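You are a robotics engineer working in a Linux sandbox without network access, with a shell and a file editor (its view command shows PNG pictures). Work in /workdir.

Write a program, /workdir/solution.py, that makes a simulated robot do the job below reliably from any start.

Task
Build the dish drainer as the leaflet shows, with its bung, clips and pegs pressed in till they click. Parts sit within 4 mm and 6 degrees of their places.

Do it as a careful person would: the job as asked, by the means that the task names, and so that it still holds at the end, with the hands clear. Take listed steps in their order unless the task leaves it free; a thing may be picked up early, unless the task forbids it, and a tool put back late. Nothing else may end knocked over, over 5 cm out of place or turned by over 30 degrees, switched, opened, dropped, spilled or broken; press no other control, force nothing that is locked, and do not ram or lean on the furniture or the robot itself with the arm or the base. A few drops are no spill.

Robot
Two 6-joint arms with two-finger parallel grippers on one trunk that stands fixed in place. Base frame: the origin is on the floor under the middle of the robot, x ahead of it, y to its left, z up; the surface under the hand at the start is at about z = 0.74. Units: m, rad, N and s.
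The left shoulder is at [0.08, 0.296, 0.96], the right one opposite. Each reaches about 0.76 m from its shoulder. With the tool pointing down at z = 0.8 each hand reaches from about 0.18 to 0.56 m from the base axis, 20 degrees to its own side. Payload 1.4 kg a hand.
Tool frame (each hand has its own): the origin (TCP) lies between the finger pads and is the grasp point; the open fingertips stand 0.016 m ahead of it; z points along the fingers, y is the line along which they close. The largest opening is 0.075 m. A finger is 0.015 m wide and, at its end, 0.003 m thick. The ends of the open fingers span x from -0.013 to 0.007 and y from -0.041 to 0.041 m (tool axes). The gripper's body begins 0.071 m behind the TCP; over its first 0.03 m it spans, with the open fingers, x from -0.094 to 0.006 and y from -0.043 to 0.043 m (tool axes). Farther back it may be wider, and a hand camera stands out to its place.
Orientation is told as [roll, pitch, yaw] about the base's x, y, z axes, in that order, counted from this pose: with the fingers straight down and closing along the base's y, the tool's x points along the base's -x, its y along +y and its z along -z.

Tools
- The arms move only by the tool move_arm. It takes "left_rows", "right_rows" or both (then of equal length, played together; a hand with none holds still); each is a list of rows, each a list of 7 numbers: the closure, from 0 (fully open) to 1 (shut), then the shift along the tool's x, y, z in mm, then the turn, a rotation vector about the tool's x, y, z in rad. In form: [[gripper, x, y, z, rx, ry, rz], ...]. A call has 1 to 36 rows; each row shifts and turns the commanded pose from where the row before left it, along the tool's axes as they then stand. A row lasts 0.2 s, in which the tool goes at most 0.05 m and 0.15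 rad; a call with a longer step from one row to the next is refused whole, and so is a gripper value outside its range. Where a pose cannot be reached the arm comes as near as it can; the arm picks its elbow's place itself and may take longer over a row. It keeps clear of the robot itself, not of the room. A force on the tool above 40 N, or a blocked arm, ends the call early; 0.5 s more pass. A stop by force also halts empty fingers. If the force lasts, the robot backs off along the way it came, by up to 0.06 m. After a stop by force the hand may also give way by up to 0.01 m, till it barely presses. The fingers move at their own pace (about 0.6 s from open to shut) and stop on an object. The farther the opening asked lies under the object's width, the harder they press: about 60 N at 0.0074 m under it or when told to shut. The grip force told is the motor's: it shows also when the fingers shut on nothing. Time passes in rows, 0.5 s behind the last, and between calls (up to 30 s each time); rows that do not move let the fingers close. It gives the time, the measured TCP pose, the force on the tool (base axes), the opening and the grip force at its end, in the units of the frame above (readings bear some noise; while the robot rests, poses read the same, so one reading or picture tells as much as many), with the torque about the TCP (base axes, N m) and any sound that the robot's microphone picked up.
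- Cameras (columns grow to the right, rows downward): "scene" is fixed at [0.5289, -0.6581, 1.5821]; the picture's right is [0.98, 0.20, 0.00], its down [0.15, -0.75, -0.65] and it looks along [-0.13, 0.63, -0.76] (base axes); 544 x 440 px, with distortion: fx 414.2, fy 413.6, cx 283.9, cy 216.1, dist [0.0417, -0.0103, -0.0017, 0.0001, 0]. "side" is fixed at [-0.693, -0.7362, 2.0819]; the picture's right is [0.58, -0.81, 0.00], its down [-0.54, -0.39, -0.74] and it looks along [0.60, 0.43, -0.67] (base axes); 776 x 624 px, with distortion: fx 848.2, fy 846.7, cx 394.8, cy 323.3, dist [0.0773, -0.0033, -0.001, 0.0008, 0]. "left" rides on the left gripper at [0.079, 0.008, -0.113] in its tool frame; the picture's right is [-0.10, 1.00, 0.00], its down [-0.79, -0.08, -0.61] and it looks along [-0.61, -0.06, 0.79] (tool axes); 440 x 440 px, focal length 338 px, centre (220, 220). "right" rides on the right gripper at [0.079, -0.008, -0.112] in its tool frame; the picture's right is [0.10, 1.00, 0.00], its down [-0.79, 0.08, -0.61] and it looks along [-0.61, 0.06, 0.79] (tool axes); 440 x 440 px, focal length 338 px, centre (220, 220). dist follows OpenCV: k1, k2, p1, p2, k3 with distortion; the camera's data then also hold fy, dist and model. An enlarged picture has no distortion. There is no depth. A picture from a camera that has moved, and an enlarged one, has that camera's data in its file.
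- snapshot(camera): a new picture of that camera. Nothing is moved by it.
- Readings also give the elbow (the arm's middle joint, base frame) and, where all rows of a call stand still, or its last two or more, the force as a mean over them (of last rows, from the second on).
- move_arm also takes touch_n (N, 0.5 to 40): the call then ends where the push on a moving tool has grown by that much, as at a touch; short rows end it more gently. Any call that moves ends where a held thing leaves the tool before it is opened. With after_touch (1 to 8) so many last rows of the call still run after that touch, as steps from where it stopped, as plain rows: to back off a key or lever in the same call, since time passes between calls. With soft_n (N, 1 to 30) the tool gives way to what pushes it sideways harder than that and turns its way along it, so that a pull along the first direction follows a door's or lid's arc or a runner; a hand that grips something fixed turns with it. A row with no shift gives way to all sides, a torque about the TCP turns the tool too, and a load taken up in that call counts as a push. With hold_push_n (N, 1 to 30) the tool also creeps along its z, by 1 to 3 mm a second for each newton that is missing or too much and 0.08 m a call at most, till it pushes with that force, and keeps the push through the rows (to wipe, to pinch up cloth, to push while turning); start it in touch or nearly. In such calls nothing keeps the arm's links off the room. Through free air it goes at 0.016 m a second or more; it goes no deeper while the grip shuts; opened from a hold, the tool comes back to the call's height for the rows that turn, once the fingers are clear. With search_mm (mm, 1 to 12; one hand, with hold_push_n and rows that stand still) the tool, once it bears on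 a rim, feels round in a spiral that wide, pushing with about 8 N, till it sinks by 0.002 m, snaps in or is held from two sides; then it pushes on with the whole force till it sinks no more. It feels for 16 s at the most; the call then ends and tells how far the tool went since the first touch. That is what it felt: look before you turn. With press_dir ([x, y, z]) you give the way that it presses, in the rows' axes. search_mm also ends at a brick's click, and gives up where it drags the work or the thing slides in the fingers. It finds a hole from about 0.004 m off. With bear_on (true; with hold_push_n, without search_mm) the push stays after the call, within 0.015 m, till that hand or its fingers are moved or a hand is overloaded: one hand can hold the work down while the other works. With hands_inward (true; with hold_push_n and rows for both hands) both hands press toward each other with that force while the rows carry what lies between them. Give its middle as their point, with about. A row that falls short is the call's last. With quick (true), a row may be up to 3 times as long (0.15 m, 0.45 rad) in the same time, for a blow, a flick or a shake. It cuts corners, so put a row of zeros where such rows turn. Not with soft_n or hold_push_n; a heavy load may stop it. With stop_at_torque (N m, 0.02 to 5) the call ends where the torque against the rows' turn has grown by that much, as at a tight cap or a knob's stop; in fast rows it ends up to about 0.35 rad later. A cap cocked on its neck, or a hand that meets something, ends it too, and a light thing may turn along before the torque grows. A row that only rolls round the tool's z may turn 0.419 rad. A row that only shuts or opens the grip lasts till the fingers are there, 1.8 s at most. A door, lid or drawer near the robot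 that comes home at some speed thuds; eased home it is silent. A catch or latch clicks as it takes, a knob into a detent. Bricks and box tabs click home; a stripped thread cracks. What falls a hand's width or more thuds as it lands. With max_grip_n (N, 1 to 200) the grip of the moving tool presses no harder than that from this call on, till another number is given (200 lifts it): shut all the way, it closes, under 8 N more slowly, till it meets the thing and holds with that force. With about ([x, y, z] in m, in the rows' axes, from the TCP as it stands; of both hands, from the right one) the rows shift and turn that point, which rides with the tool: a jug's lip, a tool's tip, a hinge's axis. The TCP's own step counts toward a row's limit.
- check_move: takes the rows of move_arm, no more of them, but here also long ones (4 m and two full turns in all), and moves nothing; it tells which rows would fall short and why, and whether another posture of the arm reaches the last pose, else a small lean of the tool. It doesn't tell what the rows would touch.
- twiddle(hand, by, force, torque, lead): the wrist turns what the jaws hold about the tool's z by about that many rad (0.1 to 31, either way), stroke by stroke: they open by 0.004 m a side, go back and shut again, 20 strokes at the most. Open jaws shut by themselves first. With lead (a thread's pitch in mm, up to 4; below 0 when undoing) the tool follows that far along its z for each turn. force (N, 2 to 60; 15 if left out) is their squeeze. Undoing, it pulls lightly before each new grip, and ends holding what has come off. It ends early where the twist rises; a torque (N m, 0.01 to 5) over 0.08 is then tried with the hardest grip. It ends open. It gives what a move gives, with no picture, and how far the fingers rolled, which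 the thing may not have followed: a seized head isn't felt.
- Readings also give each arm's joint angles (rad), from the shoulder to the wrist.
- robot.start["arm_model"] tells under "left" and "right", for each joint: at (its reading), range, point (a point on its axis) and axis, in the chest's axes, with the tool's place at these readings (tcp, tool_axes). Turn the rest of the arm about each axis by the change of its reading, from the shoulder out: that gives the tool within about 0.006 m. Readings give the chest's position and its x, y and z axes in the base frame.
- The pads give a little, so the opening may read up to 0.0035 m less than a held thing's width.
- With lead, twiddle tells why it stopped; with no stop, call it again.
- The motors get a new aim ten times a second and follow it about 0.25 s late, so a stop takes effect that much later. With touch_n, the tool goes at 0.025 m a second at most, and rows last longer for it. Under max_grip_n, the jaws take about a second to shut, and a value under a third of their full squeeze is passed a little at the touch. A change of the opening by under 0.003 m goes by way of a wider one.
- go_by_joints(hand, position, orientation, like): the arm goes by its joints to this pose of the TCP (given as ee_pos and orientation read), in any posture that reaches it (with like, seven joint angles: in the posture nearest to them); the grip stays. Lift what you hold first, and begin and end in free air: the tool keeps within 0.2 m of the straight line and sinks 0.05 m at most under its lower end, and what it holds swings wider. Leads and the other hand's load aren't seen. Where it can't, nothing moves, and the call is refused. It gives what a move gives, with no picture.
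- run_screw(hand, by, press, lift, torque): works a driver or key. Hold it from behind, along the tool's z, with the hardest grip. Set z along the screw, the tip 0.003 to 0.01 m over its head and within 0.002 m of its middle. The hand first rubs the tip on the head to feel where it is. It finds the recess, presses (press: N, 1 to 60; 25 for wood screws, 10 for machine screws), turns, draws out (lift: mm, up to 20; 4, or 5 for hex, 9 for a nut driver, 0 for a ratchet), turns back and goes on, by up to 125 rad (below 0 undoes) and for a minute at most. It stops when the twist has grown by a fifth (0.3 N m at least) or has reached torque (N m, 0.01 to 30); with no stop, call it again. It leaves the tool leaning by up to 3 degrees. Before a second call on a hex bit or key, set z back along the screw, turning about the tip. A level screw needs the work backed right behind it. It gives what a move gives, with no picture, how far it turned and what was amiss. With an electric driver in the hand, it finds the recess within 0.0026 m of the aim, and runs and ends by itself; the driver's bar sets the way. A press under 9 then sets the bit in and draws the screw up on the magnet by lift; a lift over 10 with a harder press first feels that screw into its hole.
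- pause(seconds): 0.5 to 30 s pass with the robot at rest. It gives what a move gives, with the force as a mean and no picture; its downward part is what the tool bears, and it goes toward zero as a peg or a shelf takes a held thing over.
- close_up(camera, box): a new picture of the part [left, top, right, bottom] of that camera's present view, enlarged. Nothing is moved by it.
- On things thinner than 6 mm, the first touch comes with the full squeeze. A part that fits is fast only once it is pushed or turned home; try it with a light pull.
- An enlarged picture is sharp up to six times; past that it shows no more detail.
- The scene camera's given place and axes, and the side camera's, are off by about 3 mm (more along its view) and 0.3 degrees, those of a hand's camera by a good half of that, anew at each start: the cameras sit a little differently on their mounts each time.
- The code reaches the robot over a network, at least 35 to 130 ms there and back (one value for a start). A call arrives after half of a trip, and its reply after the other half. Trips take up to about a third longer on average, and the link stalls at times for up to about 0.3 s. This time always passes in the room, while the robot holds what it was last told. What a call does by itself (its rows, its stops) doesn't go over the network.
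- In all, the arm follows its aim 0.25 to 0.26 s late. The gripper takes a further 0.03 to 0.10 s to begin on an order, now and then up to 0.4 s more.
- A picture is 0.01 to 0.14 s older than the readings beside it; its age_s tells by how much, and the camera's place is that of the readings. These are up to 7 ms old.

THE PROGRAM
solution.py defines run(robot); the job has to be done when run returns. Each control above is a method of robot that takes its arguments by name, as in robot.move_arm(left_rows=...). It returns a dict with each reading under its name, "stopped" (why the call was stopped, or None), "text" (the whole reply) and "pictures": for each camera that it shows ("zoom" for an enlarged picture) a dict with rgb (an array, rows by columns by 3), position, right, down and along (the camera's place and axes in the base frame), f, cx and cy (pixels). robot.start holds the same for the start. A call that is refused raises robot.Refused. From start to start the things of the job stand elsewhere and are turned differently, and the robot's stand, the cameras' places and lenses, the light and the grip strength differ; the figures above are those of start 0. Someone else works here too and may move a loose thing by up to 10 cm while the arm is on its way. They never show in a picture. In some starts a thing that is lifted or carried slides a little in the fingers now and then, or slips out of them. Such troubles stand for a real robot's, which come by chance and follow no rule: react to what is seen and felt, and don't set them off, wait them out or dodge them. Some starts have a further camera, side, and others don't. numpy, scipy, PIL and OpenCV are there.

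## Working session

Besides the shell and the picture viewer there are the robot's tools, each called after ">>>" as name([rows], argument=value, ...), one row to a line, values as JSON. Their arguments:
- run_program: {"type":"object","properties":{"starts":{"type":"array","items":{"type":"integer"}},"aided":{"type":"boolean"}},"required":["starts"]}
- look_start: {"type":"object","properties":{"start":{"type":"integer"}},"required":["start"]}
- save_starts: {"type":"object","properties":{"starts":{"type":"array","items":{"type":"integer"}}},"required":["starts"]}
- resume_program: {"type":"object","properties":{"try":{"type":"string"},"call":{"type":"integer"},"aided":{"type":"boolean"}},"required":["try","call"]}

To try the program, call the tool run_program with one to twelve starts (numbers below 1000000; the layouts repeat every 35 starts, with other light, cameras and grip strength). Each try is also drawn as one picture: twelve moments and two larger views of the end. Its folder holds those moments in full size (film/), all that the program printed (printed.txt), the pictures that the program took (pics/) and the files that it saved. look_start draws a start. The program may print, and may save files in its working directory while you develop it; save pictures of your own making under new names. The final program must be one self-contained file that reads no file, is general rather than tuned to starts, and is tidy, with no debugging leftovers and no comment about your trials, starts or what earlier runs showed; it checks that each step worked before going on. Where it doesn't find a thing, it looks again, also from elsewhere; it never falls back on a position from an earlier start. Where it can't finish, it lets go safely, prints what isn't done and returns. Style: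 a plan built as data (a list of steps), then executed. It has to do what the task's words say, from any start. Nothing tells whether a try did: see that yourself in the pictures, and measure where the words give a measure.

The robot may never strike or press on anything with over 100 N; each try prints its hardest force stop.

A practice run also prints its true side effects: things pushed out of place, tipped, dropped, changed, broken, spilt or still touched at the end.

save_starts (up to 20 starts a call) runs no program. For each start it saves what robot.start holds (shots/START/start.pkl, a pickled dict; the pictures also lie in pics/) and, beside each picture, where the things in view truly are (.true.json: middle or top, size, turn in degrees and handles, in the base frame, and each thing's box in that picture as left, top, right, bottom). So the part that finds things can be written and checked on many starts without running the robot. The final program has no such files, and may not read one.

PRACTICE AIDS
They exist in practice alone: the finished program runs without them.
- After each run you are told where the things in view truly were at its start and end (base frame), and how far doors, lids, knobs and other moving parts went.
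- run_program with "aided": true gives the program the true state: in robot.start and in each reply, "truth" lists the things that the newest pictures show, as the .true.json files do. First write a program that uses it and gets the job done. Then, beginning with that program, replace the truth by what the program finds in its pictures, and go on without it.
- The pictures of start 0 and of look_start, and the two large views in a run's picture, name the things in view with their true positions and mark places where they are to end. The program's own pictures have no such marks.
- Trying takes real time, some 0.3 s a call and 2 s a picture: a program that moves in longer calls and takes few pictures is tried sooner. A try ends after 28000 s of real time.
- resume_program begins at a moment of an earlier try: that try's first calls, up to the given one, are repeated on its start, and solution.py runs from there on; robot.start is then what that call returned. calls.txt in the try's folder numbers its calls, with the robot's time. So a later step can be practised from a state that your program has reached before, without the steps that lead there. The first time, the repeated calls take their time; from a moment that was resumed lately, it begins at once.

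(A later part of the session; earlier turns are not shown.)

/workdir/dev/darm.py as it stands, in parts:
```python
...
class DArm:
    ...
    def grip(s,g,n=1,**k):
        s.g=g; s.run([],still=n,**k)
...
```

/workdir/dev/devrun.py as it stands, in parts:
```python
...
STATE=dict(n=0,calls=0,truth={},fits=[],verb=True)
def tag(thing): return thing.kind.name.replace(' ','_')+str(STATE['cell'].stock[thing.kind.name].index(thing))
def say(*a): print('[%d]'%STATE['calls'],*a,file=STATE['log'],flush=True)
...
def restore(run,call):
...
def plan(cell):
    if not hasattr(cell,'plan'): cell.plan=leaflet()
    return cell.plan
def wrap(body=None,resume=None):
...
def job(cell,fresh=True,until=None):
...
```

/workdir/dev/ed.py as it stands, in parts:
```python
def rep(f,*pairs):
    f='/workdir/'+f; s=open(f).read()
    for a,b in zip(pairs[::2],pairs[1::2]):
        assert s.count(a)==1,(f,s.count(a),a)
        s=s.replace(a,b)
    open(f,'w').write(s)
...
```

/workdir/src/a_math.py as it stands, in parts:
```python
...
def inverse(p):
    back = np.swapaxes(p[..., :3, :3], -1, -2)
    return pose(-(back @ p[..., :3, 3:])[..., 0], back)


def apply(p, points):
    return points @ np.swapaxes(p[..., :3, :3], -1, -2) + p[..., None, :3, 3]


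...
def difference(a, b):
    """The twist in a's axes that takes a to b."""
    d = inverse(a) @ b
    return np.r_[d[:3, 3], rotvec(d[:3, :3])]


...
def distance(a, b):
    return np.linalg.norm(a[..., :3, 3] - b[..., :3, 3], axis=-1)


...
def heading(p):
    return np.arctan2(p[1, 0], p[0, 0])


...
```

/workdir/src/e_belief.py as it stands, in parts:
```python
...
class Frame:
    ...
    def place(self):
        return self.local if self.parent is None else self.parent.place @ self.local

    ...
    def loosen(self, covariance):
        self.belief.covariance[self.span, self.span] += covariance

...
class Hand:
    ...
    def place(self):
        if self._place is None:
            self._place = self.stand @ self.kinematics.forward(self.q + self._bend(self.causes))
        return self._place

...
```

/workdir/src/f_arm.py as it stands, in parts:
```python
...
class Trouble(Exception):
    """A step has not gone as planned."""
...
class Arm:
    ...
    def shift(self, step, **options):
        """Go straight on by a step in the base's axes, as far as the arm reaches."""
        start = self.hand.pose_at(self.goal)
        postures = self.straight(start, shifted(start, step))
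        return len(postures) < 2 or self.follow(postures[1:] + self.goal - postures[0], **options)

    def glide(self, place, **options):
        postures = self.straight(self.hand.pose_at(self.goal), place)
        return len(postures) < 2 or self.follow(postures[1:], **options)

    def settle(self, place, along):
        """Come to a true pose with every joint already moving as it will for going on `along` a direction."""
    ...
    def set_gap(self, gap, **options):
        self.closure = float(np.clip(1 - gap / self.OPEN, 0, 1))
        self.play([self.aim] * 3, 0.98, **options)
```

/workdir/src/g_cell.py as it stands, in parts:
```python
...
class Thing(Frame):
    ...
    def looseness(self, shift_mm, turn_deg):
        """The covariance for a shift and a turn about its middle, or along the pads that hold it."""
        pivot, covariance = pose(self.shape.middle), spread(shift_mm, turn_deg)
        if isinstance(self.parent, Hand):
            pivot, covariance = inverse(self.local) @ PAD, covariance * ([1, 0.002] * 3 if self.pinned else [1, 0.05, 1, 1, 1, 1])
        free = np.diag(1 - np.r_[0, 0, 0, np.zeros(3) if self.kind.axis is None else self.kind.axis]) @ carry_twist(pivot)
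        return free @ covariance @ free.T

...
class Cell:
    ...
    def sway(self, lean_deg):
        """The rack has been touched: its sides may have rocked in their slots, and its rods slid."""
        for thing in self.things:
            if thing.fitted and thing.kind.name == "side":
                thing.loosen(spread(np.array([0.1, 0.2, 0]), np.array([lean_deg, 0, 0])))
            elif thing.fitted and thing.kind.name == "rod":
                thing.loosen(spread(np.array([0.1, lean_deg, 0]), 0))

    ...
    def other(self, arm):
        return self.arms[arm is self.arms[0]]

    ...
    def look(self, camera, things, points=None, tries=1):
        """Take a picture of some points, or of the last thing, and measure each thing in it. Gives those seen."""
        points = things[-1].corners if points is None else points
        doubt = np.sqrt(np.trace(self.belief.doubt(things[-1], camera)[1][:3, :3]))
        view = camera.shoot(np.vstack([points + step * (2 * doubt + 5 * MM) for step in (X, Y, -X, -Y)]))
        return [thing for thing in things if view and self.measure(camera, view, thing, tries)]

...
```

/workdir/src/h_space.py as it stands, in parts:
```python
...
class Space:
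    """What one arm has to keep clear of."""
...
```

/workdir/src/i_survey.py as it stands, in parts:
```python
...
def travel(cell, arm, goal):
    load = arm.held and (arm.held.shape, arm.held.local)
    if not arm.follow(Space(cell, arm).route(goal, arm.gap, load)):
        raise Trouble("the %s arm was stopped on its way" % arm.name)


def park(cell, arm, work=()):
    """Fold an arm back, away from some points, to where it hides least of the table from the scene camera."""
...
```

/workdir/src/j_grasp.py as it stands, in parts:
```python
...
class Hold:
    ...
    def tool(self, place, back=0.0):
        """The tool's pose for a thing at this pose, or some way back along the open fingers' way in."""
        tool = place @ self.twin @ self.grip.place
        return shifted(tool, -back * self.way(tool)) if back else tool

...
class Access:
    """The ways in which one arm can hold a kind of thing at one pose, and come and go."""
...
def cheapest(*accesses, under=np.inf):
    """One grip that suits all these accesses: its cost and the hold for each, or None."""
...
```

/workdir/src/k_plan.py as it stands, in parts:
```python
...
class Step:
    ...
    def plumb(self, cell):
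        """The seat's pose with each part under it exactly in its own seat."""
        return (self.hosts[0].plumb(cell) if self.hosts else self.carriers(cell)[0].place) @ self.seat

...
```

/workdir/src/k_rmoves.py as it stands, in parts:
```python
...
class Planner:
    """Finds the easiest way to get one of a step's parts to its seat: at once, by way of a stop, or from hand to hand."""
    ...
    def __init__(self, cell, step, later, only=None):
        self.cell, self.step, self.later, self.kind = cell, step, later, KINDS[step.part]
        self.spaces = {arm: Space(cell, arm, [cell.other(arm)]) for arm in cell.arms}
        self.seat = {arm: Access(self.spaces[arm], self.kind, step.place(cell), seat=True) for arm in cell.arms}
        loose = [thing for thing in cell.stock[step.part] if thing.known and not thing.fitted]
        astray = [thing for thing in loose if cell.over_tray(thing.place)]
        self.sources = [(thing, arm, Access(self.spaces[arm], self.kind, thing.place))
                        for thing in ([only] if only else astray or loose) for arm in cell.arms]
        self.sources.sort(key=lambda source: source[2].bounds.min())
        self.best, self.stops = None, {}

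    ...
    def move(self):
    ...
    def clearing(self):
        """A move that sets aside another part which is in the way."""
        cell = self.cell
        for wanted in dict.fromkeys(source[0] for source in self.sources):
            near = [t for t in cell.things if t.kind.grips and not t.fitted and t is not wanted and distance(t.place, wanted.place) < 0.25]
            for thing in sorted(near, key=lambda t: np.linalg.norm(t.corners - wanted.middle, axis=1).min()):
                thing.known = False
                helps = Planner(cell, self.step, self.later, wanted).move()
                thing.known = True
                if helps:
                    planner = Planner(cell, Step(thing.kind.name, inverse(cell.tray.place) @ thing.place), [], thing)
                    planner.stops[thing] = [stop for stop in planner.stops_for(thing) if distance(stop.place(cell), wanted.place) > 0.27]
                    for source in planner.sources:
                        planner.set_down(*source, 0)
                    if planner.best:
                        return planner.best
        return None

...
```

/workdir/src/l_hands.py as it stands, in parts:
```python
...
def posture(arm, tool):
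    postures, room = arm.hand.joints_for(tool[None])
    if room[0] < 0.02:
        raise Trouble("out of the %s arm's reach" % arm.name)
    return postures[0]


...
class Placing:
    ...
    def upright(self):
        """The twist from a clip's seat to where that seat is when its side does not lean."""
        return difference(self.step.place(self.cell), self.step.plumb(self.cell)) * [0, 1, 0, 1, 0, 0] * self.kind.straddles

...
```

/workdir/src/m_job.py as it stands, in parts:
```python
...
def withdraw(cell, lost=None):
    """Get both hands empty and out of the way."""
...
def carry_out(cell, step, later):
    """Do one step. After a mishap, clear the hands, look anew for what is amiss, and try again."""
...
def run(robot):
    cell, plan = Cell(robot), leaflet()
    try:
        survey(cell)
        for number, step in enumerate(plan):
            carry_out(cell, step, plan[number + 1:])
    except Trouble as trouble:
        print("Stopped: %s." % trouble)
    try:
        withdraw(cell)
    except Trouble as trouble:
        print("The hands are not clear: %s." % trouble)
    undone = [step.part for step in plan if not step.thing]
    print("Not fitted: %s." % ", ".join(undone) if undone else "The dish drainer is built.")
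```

```bash
cd /workdir; cat dev/devrun.py dev/t_now.py dev/sum.sh dev/lg.sh dev/build.py dev/ed.py dev/pp.sh dev/lib.py
```

```text
import lib
from lib import *
from models import draw
import traceback,io
from PIL import Image
G=lib.__dict__
STATE=dict(n=0,calls=0,truth={},fits=[],verb=True)
def tag(thing): return thing.kind.name.replace(' ','_')+str(STATE['cell'].stock[thing.kind.name].index(thing))
def say(*a): print('[%d]'%STATE['calls'],*a,file=STATE['log'],flush=True)
G['say']=say; G['tag']=tag; G['print']=say
def tw(d): return '%s %s'%((d[:3]*1e3).round(1),(d[3:]/DEG).round(1))
G['tw']=tw
class Spy:
    def __init__(s,robot): s._r=robot; s.start=robot.start; s.Refused=robot.Refused
    def __getattr__(s,name):
        f=getattr(s._r,name)
        def call(**k):
            r=f(**k); STATE['calls']+=1
            if r.get('truth'): STATE['truth']=r['truth']
            if name=='move_arm':
                odd=[l for l in r['text'].split('\n') if l and not l.startswith(('left_','right_','chest','clock')) and 'joints allow' not in l]
                if odd: say('   >>',[o.replace('the force on the tool changed by as much as was asked; the commanded pose now lies on the row\'s line, as far along as the tool got','touch') for o in odd])
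            return r
        return call
_fit=Cell.fit
def fit(self,camera,view,thing,*a,**k):
    rel,cov=self.belief.doubt(thing,camera); f=_fit(self,camera,view,thing,*a,**k); STATE['n']+=1; n=STATE['n']
    d=difference(rel,f.place)
    say('  fit',n,camera.name,tag(thing),'%.2f'%f.score,f.count,'sur %.1f'%f.surprise,'e%.2f'%f.ends,tw(d))
    oth=[(s.__dict__.setdefault('label',None),p) for s,p in self.backdrop(camera,thing)]
    if not hasattr(view,'id'):
        view.id='%s/v/%04d.jpg'%(os.getcwd(),n); view.id='v/%04d.png'%n; Image.fromarray(np.clip(view.image,0,255).astype('uint8')).save(view.id,compress_level=1); view.id=n
    STATE['fits'].append(dict(n=n,call=STATE['calls'],view=view.id,f=view.f,centre=view.centre,cam=camera.name,camplace=camera.place,kind=thing.kind.name,tag=tag(thing),rel=rel,cov=cov,place=f.place,score=f.score,others=oth,held=isinstance(thing.parent,Hand),fitted=thing.fitted))
    return f
Cell.fit=fit
_like=Cell.likeness
def like(self,*a):
    r=_like(self,*a); say('     likeness %.2f'%r); return r
Cell.likeness=like
for _k,_v in list(G.items()):
    if isinstance(_v,Shape): _v.label=_k
for _s in (-1,1): FINGERS[_s].label=_s
class P(pickle.Pickler):
    def persistent_id(s,o):
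        if isinstance(o,Spy): return ('robot',0)
        if isinstance(o,Kind): return ('kind',o.name)
        if isinstance(o,Shape) and getattr(o,'label',None) is not None: return ('shape',o.label)
class U(pickle.Unpickler):
    def persistent_load(s,i):
        return STATE.get('robot') if i[0]=='robot' else KINDS[i[1]] if i[0]=='kind' else FINGERS[i[1]] if i[1] in (-1,1) else G.get(i[1],POSTS)
def checkpoint(cell,note=''):
    P(open('ck%04d.pkl'%STATE['calls'],'wb')).dump((cell,STATE['n'])); say('CHECKPOINT',note)
G['checkpoint']=checkpoint
def restore(run,call):
    d='/workdir/runs/'+run if os.path.isdir('/workdir/runs/'+run) else sorted(glob.glob('/workdir/runs/%s*'%run))[-1]
    cell,STATE['n']=U(open(d+'/ck%04d.pkl'%call,'rb')).load(); STATE['calls']=call; STATE['cell']=cell
    for g in cell.stock.values():
        for t in g: t.shape=t.kind.shape; t.__dict__.setdefault('pinned',True)
    for a in cell.arms: a.__dict__.setdefault('adrift',False); a.__dict__.setdefault('dropped',False)
    if not hasattr(cell,'robot'):
        cell.robot=Link(STATE['robot']) if STATE.get('robot') else None
        for o in cell.arms+cell.cameras+[a.camera for a in cell.arms]: o.robot=cell.robot
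        for t in cell.stock['peg']:
            if t.parent is cell.holder: t.reset(cell.holder,at_mm(min(HOLDER_PEGS,key=lambda x:abs(x*MM-t.local[0,3])),-70,11),spread(.5,.5))
    if 'beam' not in cell.stock:
        cell.beam=Thing(cell.belief,KINDS['beam']); cell.beam.loosen(spread(.5,.03)); cell.beam.known=True; cell.stock['beam']=[cell.beam]; cell.mishaps=[]; cell.attempt=None; cell.room[0]=(POSTS,np.eye(4))
        if STATE.get('robot'): cell.look(cell.cameras[0],[cell.beam])
        elif 'start' in run:
            v=View.of(pickle.load(open('/workdir/shots/%s/start.pkl'%run.split('start')[1],'rb'))['pictures']['scene']); cam=cell.cameras[0]
            f=_fit(cell,cam,v,cell.beam,spread(np.array([7,3,.5]),.1)); cell.belief.learn(cell.beam,cam,f.place,f.information,f.gradient)
    for a,b in zip(getattr(cell,'plan',()),leaflet()): a.seat=b.seat; a.__dict__.setdefault('stand',None)
    return cell
def report(cell):
    for t in cell.things:
        say(tag(t),(t.middle*1e3).round(1),'yaw %.1f'%(heading(t.place)/DEG),'tilt %.1f'%(np.arccos(min(1,t.place[2,2]))/DEG))
    say('missing',[tag(t) for g in cell.stock.values() for t in g if not t.known])
def plan(cell):
    if not hasattr(cell,'plan'): cell.plan=leaflet()
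    return cell.plan
def wrap(body=None,resume=None):
    if body is None: return lambda b: wrap(b,resume)
    def run(robot):
        os.makedirs('v',exist_ok=True); STATE['log']=open('log.txt','w'); t0=time.time()
        STATE['robot']=Spy(robot)
        cell=STATE['cell']=restore(*resume) if resume else Cell(STATE['robot'])
        try: body(cell)
        except Exception: traceback.print_exc(-2,file=STATE['log']); print(traceback.format_exc().split('\n')[-2])
        pickle.dump(STATE['fits'],open('fits.pkl','wb'))
        pickle.dump(dict(things=[(t.kind.name,t.place) for t in cell.things],room=[p for s,p in cell.room],
            hands=[(a.hand.errors,a.hand.foot.local) for a in cell.arms]),open('cell.pkl','wb'))
        checkpoint(cell,'end')
        say('real time %.0f cpu %.0f'%(time.time()-t0,time.process_time()))
    return run
def truths(*names,zmin=0):
    T=STATE['truth']; T=T.get('things',[]) if isinstance(T,dict) else T
    return ' '.join('%s%s/%s'%(t['name'].split()[-1][0],np.round(np.array(t['centre'])*1e3).astype(int).tolist(),t['tilt']) for t in T if any(n in t['name'] for n in names) and t['centre'][2]>zmin).replace(', ',',')
def job(cell,fresh=True,until=None):
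    PL=plan(cell)
    try:
        if fresh: survey(cell)
        for i,step in enumerate(PL):
            if step.part==until: return
            carry_out(cell,step,PL[i+1:])
    except Trouble as e: say('GAVE UP',e); checkpoint(cell,'gave up')
    withdraw(cell)
    say('UNDONE',[s.part for s in PL if not s.thing])
"""t_now.py RUN call [arm seat|src|rough n]: plan the next step at a checkpoint"""
from devrun import *
STATE['log']=sys.stdout
cell=restore(sys.argv[1],int(sys.argv[2])); PL=plan(cell); i=[s.thing is None for s in PL].index(True); step=PL[i]; kind=KINDS[step.part]
for t in cell.stock[step.part]:
    if not t.fitted: print(tag(t),t.known,(t.middle*1e3).round(),round(heading(t.place)/DEG))
def desc(m): return 'none' if not m else '%s %s cost %.1f %s w%.0f z %s %s'%(tag(m.thing),m.take.arm.name,m.cost,((m.take.grip.place@PAD)[:3,3]*1e3).round(),m.take.grip.width*1e3,m.take.tool(m.thing.place)[:3,2].round(2),'relay %s'%m.goal.place(cell)[:3,3] if m.goal is not step else 'handover' if m.meeting else '')
if len(sys.argv)<4:
    t0=time.time(); p=Planner(cell,step,PL[i+1:]); print(desc(p.move() or p.clearing()),'%.1fs'%(time.time()-t0)); sys.exit()
arm=cell.arms[int(sys.argv[3])]; what=sys.argv[4]; sp=Space(cell,arm,[cell.other(arm)])
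for t in [t for t in cell.stock[step.part] if not t.fitted and t.known][:1 if what=='seat' else 9]:
  A=Access(sp,kind,step.place(cell),seat=True) if what=='seat' else Access(sp,kind,t.place,kind.rough if what=='rough' else None)
  print(tag(t),'finite',np.isfinite(A.costs).sum())
  rows=[]
  for g,t in zip(*np.nonzero(np.isfinite(A.costs))):
    grip=A.grips[g]; tool=A.tools[g,t]; h=Hold(arm,grip,kind.twins[t],False); q,room=arm.hand.joints_for(np.array([h.tool(A.place,b) for b in (0,.012,.028,.045)])); body=arm.body(q,grip.width+.011)
    gaps=[round(sp.gaps(s,p,.02,(1.5+5.5*abs(tool[2,1]))*MM*(i<2)).min()*1e3) for i,(s,p) in enumerate(body) if i!=4]
    rows.append((-min(gaps),'%s w%.0f sk%.0f z %s x %s cost %.1f room %.2f %s %s'%(((grip.place@PAD)[:3,3]*1e3).round(),grip.width*1e3,grip.skew/DEG,tool[:3,2].round(2),tool[:3,0].round(1),A.costs[g,t],room.min(),gaps,bool(A.check(g,t)))))
  for r in sorted(rows)[:int(sys.argv[5])]: print(r[1])
#!/bin/bash
# sum.sh RUN: troubles and sounds per start
for d in $(ls -d /workdir/runs/${1}_* | sort -V); do echo "## ${d##*_} $(tail -1 $d/log.txt)"
grep -a "TROUBLE\|GAVE\|missing\|Error\|>>" $d/log.txt | grep -v "heard: snap'\]$\|missing \[\]" | sed -e 's/   >> //; s/TROUBLE/T:/' | awk '{k=$0; sub(/^[^ ]* /,"",k); if(seen[k]++<1) print}' | cut -c1-${2:-150}; done
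#!/bin/bash
# lg.sh RUN from to [f|a]
if [ "$4" = a ]; then sed -e 's/  */ /g; s/\[ /[/g; s/ \]/]/g; s/\. / /g; s/\.\]/]/g' /workdir/runs/$1/log.txt; else /workdir/dev/log.sh $1 $4; fi | awk -F'[][]' -v a=$2 -v b=$3 '$2>=a && $2<=b' | grep -v "CHECKPOINT" | sed -e 's/ F \[.*//'
"""build.py [out]: the self-contained program"""
import glob,re,sys
text='\n'.join(open(f).read() for f in sorted(glob.glob('/workdir/src/*.py')))
text='\n'.join(l for l in text.split('\n') if not l.endswith('#D'))
text=re.sub(r'\n{4,}','\n\n\n',text)
text=re.sub(r'\n\n\n( +)',r'\n\n\1',text)
text=re.sub(r'\n+(# -{60})',r'\n\n\n\1',text)
compile(text,'solution.py','exec')
assert not re.search(r'\b(say|checkpoint|tag|tw|st)\(',text)
open(sys.argv[1] if len(sys.argv)>1 else '/workdir/solution.py','w').write(text.rstrip()+'\n')
print(text.count('\n'),'lines')
def rep(f,*pairs):
    f='/workdir/'+f; s=open(f).read()
    for a,b in zip(pairs[::2],pairs[1::2]):
        assert s.count(a)==1,(f,s.count(a),a)
        s=s.replace(a,b)
    open(f,'w').write(s)
def between(f,a,b,new):
    f='/workdir/'+f; s=open(f).read(); i=s.index(a); j=s.index(b,i+1) if b else len(s)
    open(f,'w').write(s[:i]+new+s[j:])
#!/bin/bash
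cd /workdir/dev; export OMP_NUM_THREADS=1 OPENBLAS_NUM_THREADS=1
printf '%s\n' "$@" | xargs -P2 -n1 python t_plan.py 2>&1
import glob,pickle,sys,time,json,os
_src=os.environ.get('SRC','/workdir/src')
for _f in sorted(glob.glob(_src+'/*.py')):
    exec(compile(open(_f).read(),_f,'exec'),globals())
np.set_printoptions(precision=4,suppress=True,linewidth=170)
```

```bash
cd /workdir/dev; cat > t_clear.py <<'E'
from devrun import *
STATE['log']=sys.stdout
cell=restore(sys.argv[1],int(sys.argv[2])); PL=plan(cell); i=[s.thing is None for s in PL].index(True); step=PL[i]; kind=KINDS[step.part]
def desc(m): return 'none' if not m else '%s %s cost %.1f %s w%.0f z %s %s'%(tag(m.thing),m.take.arm.name,m.cost,((m.take.grip.place@PAD)[:3,3]*1e3).round(),m.take.grip.width*1e3,m.take.tool(m.thing.place)[:3,2].round(2),'relay %s'%m.goal.place(cell)[:3,3] if m.goal is not step else 'handover' if m.meeting else '')
w=[t for t in cell.stock[step.part] if not t.fitted][0]
print(w.middle, cell.holder.middle, heading(cell.holder.place)/DEG)
near=[t for t in cell.things if t.kind.grips and not t.fitted and t is not w and distance(t.place,w.place)<.25]
for t in near: print(tag(t),(t.middle*1e3).round())
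for grp in [[t] for t in cell.stock['side']]+[cell.stock['side']]:
    for t in grp: t.known=False
    t0=time.time(); print([tag(t) for t in grp],desc(Planner(cell,step,PL[i+1:],w).move()),time.time()-t0)
    for t in grp: t.known=True
E
export OMP_NUM_THREADS=1; python t_clear.py 029_start3 63; python t_clear.py 029_start8 64; grep -a "=====" ../runs/026_start3/log.txt | head -4; grep -a "=====" ../runs/026_start8/log.txt | head -4
```

```text
[ 0.6917 -0.2778  0.7525] [ 0.4911 -0.2851  0.7516] 0.02576698842131083
side0 [ 541. -215.  808.]
side1 [ 541. -280.  808.]
peg0 [ 622. -351.  803.]
peg1 [ 566. -351.  802.]
peg2 [ 511. -351.  802.]
peg3 [ 456. -351.  802.]
['side0'] none 1.4592232704162598
['side1'] bung0 right cost 2.9 [ 0.  0. 22.] w12 z [ 0.64 -0.01 -0.77]  0.21119427680969238
['side0', 'side1'] bung0 right cost 2.9 [ 0.  0. 22.] w12 z [ 0.64 -0.01 -0.77]  0.22574567794799805
[ 0.6868 -0.2696  0.7515] [ 0.4673 -0.3376  0.7508] -1.4364169281185353
side0 [ 519. -269.  807.]
side1 [ 518. -334.  807.]
peg0 [ 597. -406.  802.]
peg1 [ 541. -405.  802.]
peg2 [ 486. -403.  802.]
pot0 [ 730. -478.  782.]
long_clip1 [ 519. -220.  748.]
['side0'] bung0 right cost 3.5 [ 0.  0. 22.] w12 z [ 0.64  0.01 -0.77]  0.3302338123321533
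['side1'] none 0.9917783737182617
['side0', 'side1'] bung0 right cost 3.5 [ 0.  0. 22.] w12 z [ 0.64  0.01 -0.77]  0.19225025177001953
[60] ===== side1 right cost 3.3 [30.  0. 94.] lean 50 relay
[81] ===== bung0 right cost 3.0 [ 0.  0. 20.] lean 40 
[91] ===== bung0 right cost 4.9 [ 0.  0. 20.] lean 50 
[108] ===== bung0 right cost 4.8 [ 0.  0. 20.] lean 50 
[70] ===== side0 right cost 1.6 [30.  0. 94.] lean 20 relay
[91] ===== bung0 right cost 3.7 [ 0.  0. 20.] lean 40 
[124] ===== side0 right cost 3.2 [30.  0. 75.] lean 60 
[156] ===== side1 right cost 1.5 [30.  0. 75.] lean 40 
```

```bash
cd /workdir/dev; python - <<'E'
from ed import *
rep('src/k_rmoves.py',
"""                    planner = Planner(cell, Step(thing.kind.name, inverse(cell.tray.place) @ thing.place), [], thing)
""","""                    planner = Planner(cell, Step(thing.kind.name, inverse(cell.table.place) @ thing.place, stand=cell.table), [], thing)
""",
"""step.place(cell), seat=True) for arm in cell.arms}""","""step.place(cell), seat=not step.on_table) for arm in cell.arms}""")
E
export OMP_NUM_THREADS=1; (python t_now.py 029_start3 63; python t_now.py 029_start8 64) & python t_now.py 029_start6 349; wait
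```

```text
bung0 True [ 692. -278.  753.] -1
side1 right cost 3.0 [30.  0. 94.] w8 z [ 0.76 -0.   -0.65] relay [0.43   0.13   0.7405] 5.5s
long_clip0 True [180. -68. 748.] 65
handle_clip0 right cost 1.8 [ 0.  0. 18.] w15 z [ 0.03  0.5  -0.87] relay [0.29   0.235  0.7394] 7.4s
bung0 True [ 687. -270.  752.] 1
side0 right cost 1.4 [30.  0. 94.] w8 z [ 0.34 -0.01 -0.94] relay [ 0.42   -0.5     0.7395] 5.1s
```

```bash
cd /workdir; dev/lg.sh 029_start17 478 500 a | cut -c1-200; cat dev/log.sh; sed -n '485,495p' runs/029_start17/calls.txt | cut -c1-260
```

```text
[480] fit 480 left tray0 0.71 377 sur 0.8 e0.31 [0.6 -0.2 0.8] [-0 -0.1 -0.1]
[480] fit 481 left side1 0.49 302 sur 1.7 e0.29 [0.4 -0.3 -0.6] [-0.2 0.1 0]
[480] fit 482 left side0 0.00 0 sur 0.0 e0.00 [0 0 0] [0 0 0]
[480] fit 483 left rod5 0.50 500 sur 0.1 e0.52 [0 -0.1 0.1] [-0.1 -0 0.1]
[481] fit 484 scene tray0 0.81 308 sur 0.2 e0.69 [0 -0 0] [0 0 0]
[481] fit 485 scene side1 0.79 357 sur 1.1 e0.48 [0 -0 0] [-0.1 -0 0]
[481] fit 486 scene side0 0.77 313 sur 0.8 e0.47 [-0 0 0] [-0.1 -0 0]
[481] fit 487 scene rod5 0.57 394 sur 0.9 e0.73 [-0 -0.8 -0.7] [-0.1 -0 -0.1]
[481] left True 1.3 -0.0 [0.5 -0.9 -0.6] [-0.3 -0 -0.2]
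[481] ===== rod6 left cost 11.7 [0 80 3] lean 30 relay
[484] fit 488 left rod6 0.74 450 sur 0.9 e0.49 [-0.7 -1.3 0.1] [-0.4 0.1 0.5]
[487] fit 489 left rod6 0.76 369 sur 0.4 e0.50 [-0.4 -0.2 -0.1] [-0.2 0.1 0.1]
[487] at grip [-0.7 -0.5 3.6] [-0 -0.3 0.1] short 4.6
[489] fit 490 left rod6 0.76 369 sur 0.3 e0.50 [-0.2 -0.1 -0.1] [-0.1 0 0.1]
[489] at grip [-0.8 -0.4 3.7] [0.2 -0.5 -0.1] short 4.6
[491] fit 491 left rod6 0.75 369 sur 0.4 e0.49 [-0.1 -0 -0.1] [-0 0 0.1]
[491] at grip [-0.7 -0.4 3.7] [0.2 -0.6 -0.1] short 4.6
[492] >> ['stops so far: 1, the hardest at 40 N', 'stopped in row 2 (left hand): the force on the tool passed its limit at 40 N (the readings are from after the stop); the commanded pose is now the me
[493] >> ['stops so far: 1, the hardest at 40 N']
[494] >> ['stops so far: 1, the hardest at 40 N']
[494] closed gap 8.7 57.3 [-0.7 -1.8 6.9] [0.4 -0.3 -0]
[495] >> ['stops so far: 1, the hardest at 40 N']
[496] fit 492 left rod6 0.60 212 sur 0.8 e0.47 [-0.2 -0.7 0.6] [-0.2 0 -0.1]
[496] in hand [1.3 0.1 -6.5] [0 0.5 -0.1] gap 8.7
[497] >> ['stops so far: 1, the hardest at 40 N']
[498] fit 493 left rod6 0.82 164 sur 0.4 e0.56 [0 -0.1 -0.2] [0 0 0]
[499] >> ['stops so far: 1, the hardest at 40 N']
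[500] fit 494 left rod6 0.81 163 sur 0.2 e0.55 [-0 0 -0.2] [0.1 0 -0]
[500] line up [0.4 -2.9 8.1] [-0.3 -0.4 -0.2]
#!/bin/bash
# log.sh [run] [f]: log without fits (f: with poor fits)
d=/workdir/runs/$1; [ -n "$1" -a -d "$d" ] || d=$(ls -d /workdir/runs/${1}* | tail -1)
awk -v F="$2" '!($2=="fit" && (F=="" || $7==0 || ($6>0.5 && $9<3))) && $2!="likeness" && $0!~/~~~|\^\^|lined up/' $d/log.txt | sed -e 's/  */ /g; s/\[ /[/g; s/ \]/]/g; s/\. / /g; s/\.\]/]/g; s/-0\([] ]\)/0\1/g' | cut -c1-170
485 737.1 s move_arm
486 738.7 s move_arm
487 738.8 s close_up
488 739.9 s move_arm
489 739.9 s close_up
490 740.8 s move_arm
491 740.9 s close_up
492 741.8 s move_arm
493 743.3 s move_arm
494 744.7 s move_arm
495 746.7 s move_arm
```

```bash
cd /workdir; n=$(grep -a "===== handle" runs/029_start1/log.txt | head -1 | sed 's/^\[\([0-9]*\)\].*/\1/'); m=$(grep -a "===== peg" runs/029_start1/log.txt | head -1 | sed 's/^\[\([0-9]*\)\].*/\1/'); dev/lg.sh 029_start1 $n $m | cut -c1-160
```

```text
[489] left True 0.8 -0.1 [-0.4 -0.7 -0.2] [-0.1 0 0]
[489] ===== handle_clip0 right cost 2.0 [-12 0 19] lean 30 
[496] at grip [-0.3 -0.6 0.4] [0 -0.2 -0.2] short 0.0
[497] closed gap 14.0 54.1 [-0.7 -0.4 0] [0 -0.3 -0.2]
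[499] in hand [0.7 -0.1 0.6] [0 0.3 0.3] gap 14.0
[505] line up [1.3 -0.6 15.5] [-12 0.1 0]
[508] line up [1.4 1.9 18.1] [-11.8 -0.1 0.1]
[511] line up [0.2 -0.1 16.4] [-12.1 -0.1 0]
[514] line up [0 2.4 15.9] [-11.9 0.2 0.1]
[516] rest [-0.6 2.1 9] [-12.2 -0.2 -0.3]
[517] drawn [0 -8 7.5] [-13.8 0.1 -0.4]
[518] righted [0.8 -7 4.1] [-1.3 0.1 -0.4]
[520] upright [-0.2 -0.2 3.1] [-0.9 0.4 -0.1]
[520] [-0.2 -0.8 3.1] [-0.5 0.4 -0.1]
[521] >> ['heard: snap']
[521] down [-0.5 0.2 0] [-0.8 0.4 0]
[526] left True 0.6 0.1 [-0.1 -0.6 0.1] [-0.3 0.1 0]
[526] ===== handle_clip1 left cost 8.1 [22 0 42] lean 26 relay
[533] at grip [1 -2.3 -0.7] [0.3 0 0.2] short 0.0
[535] at grip [0.3 0.7 -1.4] [-0.2 -0.2 0.2] short 0.0
[536] closed gap 9.2 54.7 [-0.4 1 -0.8] [-0.1 -0.4 0.1]
[538] in hand [0.8 0.1 1.9] [0 -2 -5.2] gap 9.2
[542] line up [-0.7 -0.6 8.9] [0.3 0.4 -0.2]
[544] down [-0.6 0 0.7] [0.2 0.4 -0.1]
[546] home? True 0.4 2.0 [-0.1 0.2 1.6] [0.1 0.6 -0.2]
[549] left True 0.5 1.0 [0.3 -0.3 0.7] [1.1 0.5 0]
[549] ===== handle_clip1 left cost 1.6 [0 0 20] lean 11 
[555] at grip [-1.5 -0.6 0.1] [0 0.2 -0.1] short 0.0
[556] closed gap 13.8 53.5 [-2.1 -0.1 -0.7] [-0.1 -0.1 0]
[558] in hand [2.4 0.1 0.4] [0 -0.2 -0.1] gap 13.8
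[564] line up [0.9 0.4 16.7] [12 -0.2 0.4]
[567] line up [0.4 -2.1 16.7] [11.8 -0.2 -0.4]
[569] rest [0.3 -2.1 8.2] [12.3 0 0]
[570] drawn [0 6.2 6.6] [13.4 0 0.3]
[571] righted [0.4 5.3 3.4] [0.9 0.1 0.2]
[573] upright [-0.1 -0.4 4.7] [1.3 0.4 0.2]
[573] [-0.1 1.6 4.7] [0.2 0.4 0.2]
[575] upright [0.1 -0.7 4.5] [0.8 0.6 0.1]
[575] [0.1 0.5 4.5] [0.2 0.6 0.1]
[576] >> ['heard: snap']
[576] down [0 -1.3 -1] [0.6 0.2 0.2]
[581] left True 0.2 0.4 [-0.2 0 0.3] [-0.1 0.2 0.3]
[581] ===== peg3 right cost 0.9 [0 0 80] lean 29 
```

```bash
cd /workdir; ls runs/029_start1 | grep -v "^ck" | head -20; ls runs/029_start1/film; cat runs/029_start1/printed.txt | head; ls runs/029_start1/*.json 2>/dev/null
```

```text
calls.txt
cell.pkl
film
film.png
fits.pkl
log.txt
pics
printed.txt
solution.py
v
00_0s.png
01_29s.png
02_79s.png
03_118s.png
04_169s.png
05_267s.png
06_376s.png
07_584s.png
08_687s.png
09_810s.png
10_997s.png
11_1116s.png
```

```bash
cd /workdir/dev; cat > t_end.py <<'E'
"""t_end.py RUN...: believed misfit of each fitted part against its plumb seat, at checkpoints from the handle clips on"""
from devrun import *
STATE['log']=sys.stdout
for run in sys.argv[1:]:
  cks=sorted(int(f[-8:-4]) for f in glob.glob('/workdir/runs/%s/ck*.pkl'%run))
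  print(run)
  last=None
  for c in cks:
    cell=restore(run,c); PL=plan(cell); n=sum(s.thing is not None for s in PL)
    if n==last or n<7: continue
    last=n
    print(' ',c,n,' '.join('%s %s'%(s.part[0],(difference(s.plumb(cell),s.thing.place)[[1,3]]/[MM,DEG]).round(1)) for s in PL if s.thing and s.part in('side','handle clip')))
E
python t_end.py 029_start1 026_start18 029_start4
```

```text
029_start1
  313 7 s [-0.   0.1] s [-0.6  0. ]
  345 8 s [-0.   0.1] s [-0.6 -0.1]
  395 9 s [-0.7 -0.1] s [-0.6 -0.1]
  423 10 s [-0.6 -0.1] s [-0.6 -0.2]
  450 11 s [-0.5 -0.2] s [-0.6 -0.2]
  489 12 s [-0.6 -0.1] s [-0.5  0.4]
  526 13 s [-0.6 -0.1] s [0.6 0.5] h [-0.6  0.2]
  581 14 s [-0.7  0. ] s [0.6 0.5] h [-0.5  0.2] h [-0.5 -0.1]
  613 15 s [-0.7  0. ] s [0.6 0.5] h [-0.5  0.2] h [-0.5 -0.1]
  635 16 s [-0.7  0. ] s [0.6 0.5] h [-0.5  0.2] h [-0.5 -0.1]
  658 17 s [-0.7  0. ] s [0.6 0.5] h [-0.5  0.2] h [-0.5 -0.1]
  682 18 s [-0.7  0. ] s [0.6 0.5] h [-0.5  0.2] h [-0.5 -0.1]
  721 19 s [-0.7  0. ] s [0.6 0.5] h [-0.5  0.2] h [-0.5 -0.1]
  767 20 s [-0.7  0. ] s [0.6 0.5] h [-0.5  0.2] h [-0.5 -0.1]
026_start18
  285 7 s [0.8 0.3] s [0.8 0.4]
  325 8 s [0.8 0.3] s [0.3 0. ]
  360 9 s [-0.8 -0.4] s [0.3 0. ]
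  392 10 s [-0.7 -0.2] s [0.3 0.2]
  418 11 s [-0.5  0.1] s [0.2 0.2]
  539 12 s [-0.4  0.1] s [0.5 0.3]
  575 13 s [-0.4  0.1] s [ 0.3 -0.1] h [0.7 0.1]
  611 14 s [-1.8 -0.8] s [ 0.3 -0.1] h [0.7 0.1] h [-0.3 -0.4]
  640 15 s [-1.8 -0.8] s [ 0.3 -0.1] h [0.7 0.1] h [-0.3 -0.4]
  673 16 s [-1.8 -0.8] s [ 0.3 -0.1] h [0.7 0.1] h [-0.3 -0.4]
  701 17 s [-1.8 -0.8] s [ 0.3 -0.1] h [0.7 0.1] h [-0.3 -0.4]
  725 18 s [-1.8 -0.8] s [ 0.2 -0.1] h [0.7 0.1] h [-0.3 -0.4]
  774 19 s [-1.8 -0.8] s [ 0.2 -0.1] h [0.7 0.1] h [-0.3 -0.4]
  954 20 s [-1.8 -0.8] s [ 0.2 -0.1] h [0.6 0.1] h [-0.4 -0.4]
029_start4
  286 7 s [-0.1 -0.2] s [0.5 0.3]
  314 8 s [-0.1 -0.2] s [ 0.2 -0.2]
  345 9 s [-0.5 -0.4] s [ 0.3 -0.2]
  373 10 s [-0.6  0. ] s [0.  0.1]
  405 11 s [-0.5  0.2] s [-0.1  0. ]
  437 12 s [-0.4  0. ] s [-0.1  0.2]
  515 13 s [-0.4  0. ] s [ 0.5 -0. ] h [ 0.5 -0.2]
  565 14 s [-1.3 -0.6] s [ 0.5 -0. ] h [ 0.5 -0.2] h [-0.  -0.4]
  595 15 s [-1.3 -0.6] s [ 0.5 -0. ] h [ 0.5 -0.2] h [-0.  -0.4]
  623 16 s [-1.3 -0.6] s [ 0.5 -0. ] h [ 0.5 -0.2] h [-0.  -0.4]
  649 17 s [-1.3 -0.6] s [ 0.5 -0. ] h [ 0.5 -0.2] h [-0.  -0.4]
  671 18 s [-1.3 -0.6] s [ 0.5 -0. ] h [ 0.5 -0.2] h [-0.  -0.4]
  722 19 s [-1.3 -0.6] s [ 0.5 -0. ] h [ 0.5 -0.2] h [-0.  -0.4]
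  771 20 s [-1.3 -0.6] s [ 0.5 -0. ] h [ 0.5 -0.1] h [-0.  -0.4]
```

```bash
cd /workdir/dev; cat > ../src/l_mcheck.py <<'E'

# ---------------------------------------------------------------- checking the finished work

def astray(cell, step):
    """How far the middle of a fitted part is from its place on the tray, in the seat's axes."""
    middle = step.thing.shape.middle[None]
    return (apply(inverse(step.plumb(cell)) @ step.thing.place, middle) - middle)[0]


def lean(cell, step):
    """Measure how far a handle stands beside its place because the side under it leans."""
    side = step.hosts[0].thing
    cell.sway(1)
    for camera in cell.cameras:
        cell.look(camera, [cell.tray, side, step.thing], np.vstack([side.corners, step.thing.corners]))
    say('lean',(astray(cell,step)*1e3).round(1))  #D
    return astray(cell, step)[1]


def true_up(cell, step):
    """Take a handle lightly between the fingers and set its side upright."""
    thing, across = step.thing, cell.tray.place[:3, 1]
    grips = [grip for grip in thing.kind.rough if not grip.skew]
    found = [cheapest(Access(Space(cell, arm, [cell.other(arm)]), thing.kind, thing.place, grips)) for arm in cell.arms]
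    if not any(found):
        raise Trouble("a handle is out of reach")
    hold = min(filter(None, found), key=lambda option: option[0])[1]
    arm = hold.arm
    arm.set_gap(hold.opening)
    travel(cell, arm, posture(arm, hold.tool(thing.place, Access.HOVER)))
    cell.look(arm.camera, [cell.tray, thing], tries=3)
    arm.settle(hold.tool(thing.place, 28 * MM), hold.way(arm.hand.place))
    arm.glide(hold.tool(thing.place), pace=8 * MM, kept=0.8, learn=0.5)
    arm.set_gap(hold.grip.width)
    for _ in range(4):
        off = lean(cell, step)
        if abs(off) < 0.7 * MM:
            break
        arm.shift(-across * off, pace=2 * MM, kept=0.8, learn=0)
    arm.set_gap(hold.opening)
    arm.shift(-hold.way(arm.hand.place) * Access.HOVER, pace=8 * MM, learn=0)
    park(cell, arm)


def straighten(cell, plan):
    """The sides have play in their slots, and stay as they were last pushed."""
    handles = [step for step in plan if step.part == "handle clip" and step.thing]
    for _ in range(5):
        worst = max(handles, key=lambda step: abs(lean(cell, step)), default=None)
        if not worst or abs(astray(cell, worst)[1]) < 1.6 * MM:
            return
        true_up(cell, worst)
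E
cat > ../solution.py <<'E'
import sys; sys.path.insert(0,'/workdir/dev')
from devrun import *
@wrap(resume=('029_start1',767))
def run(cell):
    PL=plan(cell); withdraw(cell)
    for s in PL:
        t=s.thing; t.loosen(t.looseness(1,1)); seen=cell.look(cell.cameras[0],[cell.tray,t])
        say(s.part,t in seen,(astray(cell,s)*1e3).round(1))
    straighten(cell,PL)
E
ls ../runs/029_start1/ck*; tail -3 ../runs/029_start1/log.txt
```

```text
../runs/029_start1/ck0074.pkl
../runs/029_start1/ck0087.pkl
../runs/029_start1/ck0101.pkl
../runs/029_start1/ck0114.pkl
../runs/029_start1/ck0136.pkl
../runs/029_start1/ck0149.pkl
../runs/029_start1/ck0165.pkl
../runs/029_start1/ck0178.pkl
../runs/029_start1/ck0194.pkl
../runs/029_start1/ck0208.pkl
../runs/029_start1/ck0223.pkl
../runs/029_start1/ck0237.pkl
../runs/029_start1/ck0249.pkl
../runs/029_start1/ck0263.pkl
../runs/029_start1/ck0281.pkl
../runs/029_start1/ck0295.pkl
../runs/029_start1/ck0313.pkl
../runs/029_start1/ck0326.pkl
../runs/029_start1/ck0345.pkl
../runs/029_start1/ck0357.pkl
../runs/029_start1/ck0366.pkl
../runs/029_start1/ck0378.pkl
../runs/029_start1/ck0395.pkl
../runs/029_start1/ck0408.pkl
../runs/029_start1/ck0423.pkl
../runs/029_start1/ck0435.pkl
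../runs/029_start1/ck0450.pkl
../runs/029_start1/ck0468.pkl
../runs/029_start1/ck0489.pkl
../runs/029_start1/ck0502.pkl
../runs/029_start1/ck0526.pkl
../runs/029_start1/ck0540.pkl
../runs/029_start1/ck0549.pkl
../runs/029_start1/ck0561.pkl
../runs/029_start1/ck0581.pkl
../runs/029_start1/ck0595.pkl
../runs/029_start1/ck0613.pkl
../runs/029_start1/ck0625.pkl
../runs/029_start1/ck0635.pkl
../runs/029_start1/ck0647.pkl
../runs/029_start1/ck0658.pkl
../runs/029_start1/ck0670.pkl
../runs/029_start1/ck0682.pkl
../runs/029_start1/ck0700.pkl
../runs/029_start1/ck0721.pkl
../runs/029_start1/ck0734.pkl
../runs/029_start1/ck0749.pkl
../runs/029_start1/ck0767.pkl
../runs/029_start1/ck0769.pkl
[769] UNDONE []
[769] CHECKPOINT end
[769] real time 2098 cpu 120
```

>>> resume_program(try="runs/029_start1", call=767)

```text
start 1: the program ran to its end; ended at 1195 s after 92 calls; force stops 0; side effects: none; picture: runs/030_start1/film.png
truly, at the start (base frame, m): rack side middle [0.428, -0.201, 0.808], turned -85.0 degrees; rack side middle [0.433, -0.266, 0.808], turned -85.0 degrees; rack rod middle [0.246, 0.445, 0.761], turned -88.0 degrees; rack rod middle [0.186, 0.411, 0.746], turned -90.0 degrees; rack rod middle [0.326, 0.448, 0.761], turned -88.0 degrees; rack rod middle [0.365, 0.449, 0.761], turned -88.0 degrees; rack rod middle [0.406, 0.451, 0.761], turned -88.0 degrees; rack rod middle [0.446, 0.452, 0.761], turned -88.0 degrees; rack rod middle [0.575, 0.446, 0.75], turned 153.0 degrees; cutlery pot middle [0.256, -0.25, 0.79], turned 167.0 degrees; pot divider middle [0.279, -0.339, 0.798], turned -85.0 degrees; drain bung middle [0.27, -0.044, 0.752], turned 44.0 degrees; long clip middle [0.202, 0.216, 0.749], turned 156.0 degrees;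 handle clip middle [0.276, 0.19, 0.765], turned -10.0 degrees; long clip middle [0.245, 0.067, 0.749], turned 11.0 degrees; handle clip middle [0.183, 0.066, 0.765], turned 33.0 degrees
truly, at the end (base frame, m): rack side middle [0.409, -0.019, 0.805], turned -90.0 degrees; rack side middle [0.409, 0.19, 0.805], turned -90.0 degrees; rack rod middle [0.358, 0.085, 0.787], turned 90.0 degrees; rack rod middle [0.439, 0.088, 0.857], turned 90.0 degrees; rack rod middle [0.41, 0.085, 0.787], turned 90.0 degrees; rack rod middle [0.384, 0.086, 0.787], turned 90.0 degrees; rack rod middle [0.332, 0.086, 0.787], turned 90.0 degrees; rack rod middle [0.487, 0.088, 0.857], turned 90.0 degrees; rack rod middle [0.463, 0.086, 0.857], turned 90.0 degrees; cutlery pot middle [0.409, 0.231, 0.787], turned -90.0 degrees; pot divider middle [0.408, 0.231, 0.799], turned -90.0 degrees; drain bung middle [0.365, 0.085, 0.758], turned 73.0 degrees; long clip middle [0.371, 0.19, 0.795], turned 90.0 degrees; handle clip middle [0.463, -0.018, 0.881], turned -90.0 degrees; long clip middle [0.371, -0.019, 0.795], turned 90.0 degrees; handle clip middle [0.463, 0.19, 0.881], turned 90.0 degrees
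```

```bash
cd /workdir; dev/lg.sh 030_start1 0 9999 f | cut -c1-160
```

```text
[770] bung True [0 -0.3 0.7]
[771] side False [-0.4 -0.7 0.3]
[772] side True [-0.4 -0.8 -0.1]
[773] rod True [-0.7 103.9 -0.6]
[774] rod True [-0.3 104.5 -0.4]
[775] rod True [-0.5 106.1 -0.3]
[776] rod True [-0.5 105.8 -0.2]
[777] long clip True [-0.4 -0.7 0.6]
[778] long clip True [-0.4 -1.8 1.2]
[779] rod True [-0.3 104.2 0.7]
[780] rod True [-0.7 103.8 0.7]
[781] rod True [-0.9 104.3 0.5]
[782] handle clip True [-0.4 -0.8 -0.1]
[783] handle clip True [-0.5 -4.5 0.9]
[784] peg False [-0.1 0.5 0.5]
[785] peg False [0 -0.3 0.1]
[786] peg True [-0.2 -0.7 1.1]
[787] peg True [-0.2 -0.4 1.3]
[788] pot True [-0.6 0 0.2]
[789] divider True [-0.7 0.1 0.9]
[791] lean [-0.5 -0.1 0.7]
[793] lean [-0.6 -4.4 1.1]
[801] fit 849 side side1 0.48 97 sur 0.7 e0.48 [-0.1 0.1 0] [0.1 0 0]
[801] lean [-0.6 -5.1 1]
[804] lean [-0.6 -2.2 1.1]
[807] lean [-0.6 -1.4 1.1]
[810] lean [-0.6 0.3 1.1]
[815] lean [-0.5 2.5 0.6]
[817] lean [-0.6 0 1.1]
[825] fit 888 side handle_clip0 0.43 363 sur 1.0 e0.49 [0.1 0.1 0] [0.1 0 0]
[825] lean [-0.5 2 0.6]
[828] fit 894 side handle_clip0 0.45 374 sur 1.0 e0.50 [0.1 0.1 0] [0.1 0 0]
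[828] lean [-0.6 1.5 0.6]
[831] fit 900 side handle_clip0 0.49 368 sur 0.7 e0.52 [0.1 0.1 0] [0.1 0 0]
[831] lean [-0.6 0.1 0.7]
[836] lean [-0.5 0 0.7]
[838] lean [-0.6 -1.7 1]
[846] lean [-0.6 -1.7 1]
[849] lean [-0.6 -1.6 1]
[852] lean [-0.6 -0.1 1]
[857] lean [-0.6 1.4 0.6]
[859] lean [-0.6 -0.1 1]
[859] real time 199 cpu 14
```

```bash
cd /workdir/dev; python - <<'E'
from ed import *
rep('src/l_mcheck.py',"[1]) < 1.6 * MM","[1]) < 2 * MM")
rep('src/m_job.py',"""            carry_out(cell, step, plan[number + 1:])
""","""            carry_out(cell, step, plan[number + 1:])
        withdraw(cell)
        straighten(cell, plan)
""")
rep('dev/devrun.py',"""            carry_out(cell,step,PL[i+1:])
""","""            carry_out(cell,step,PL[i+1:])
        withdraw(cell); straighten(cell,PL)
""","('left_','right_','chest','clock')","('left_','right_','chest','clock','stops so far')")
E
cat > ../solution.py <<'E'
import sys; sys.path.insert(0,'/workdir/dev')
from devrun import *
@wrap
def run(cell): job(cell)
E
df -h /workdir | tail -1; du -sh ../runs
```

```text
/dev/vda        252G   22G   60G  28% /
21G	../runs
```

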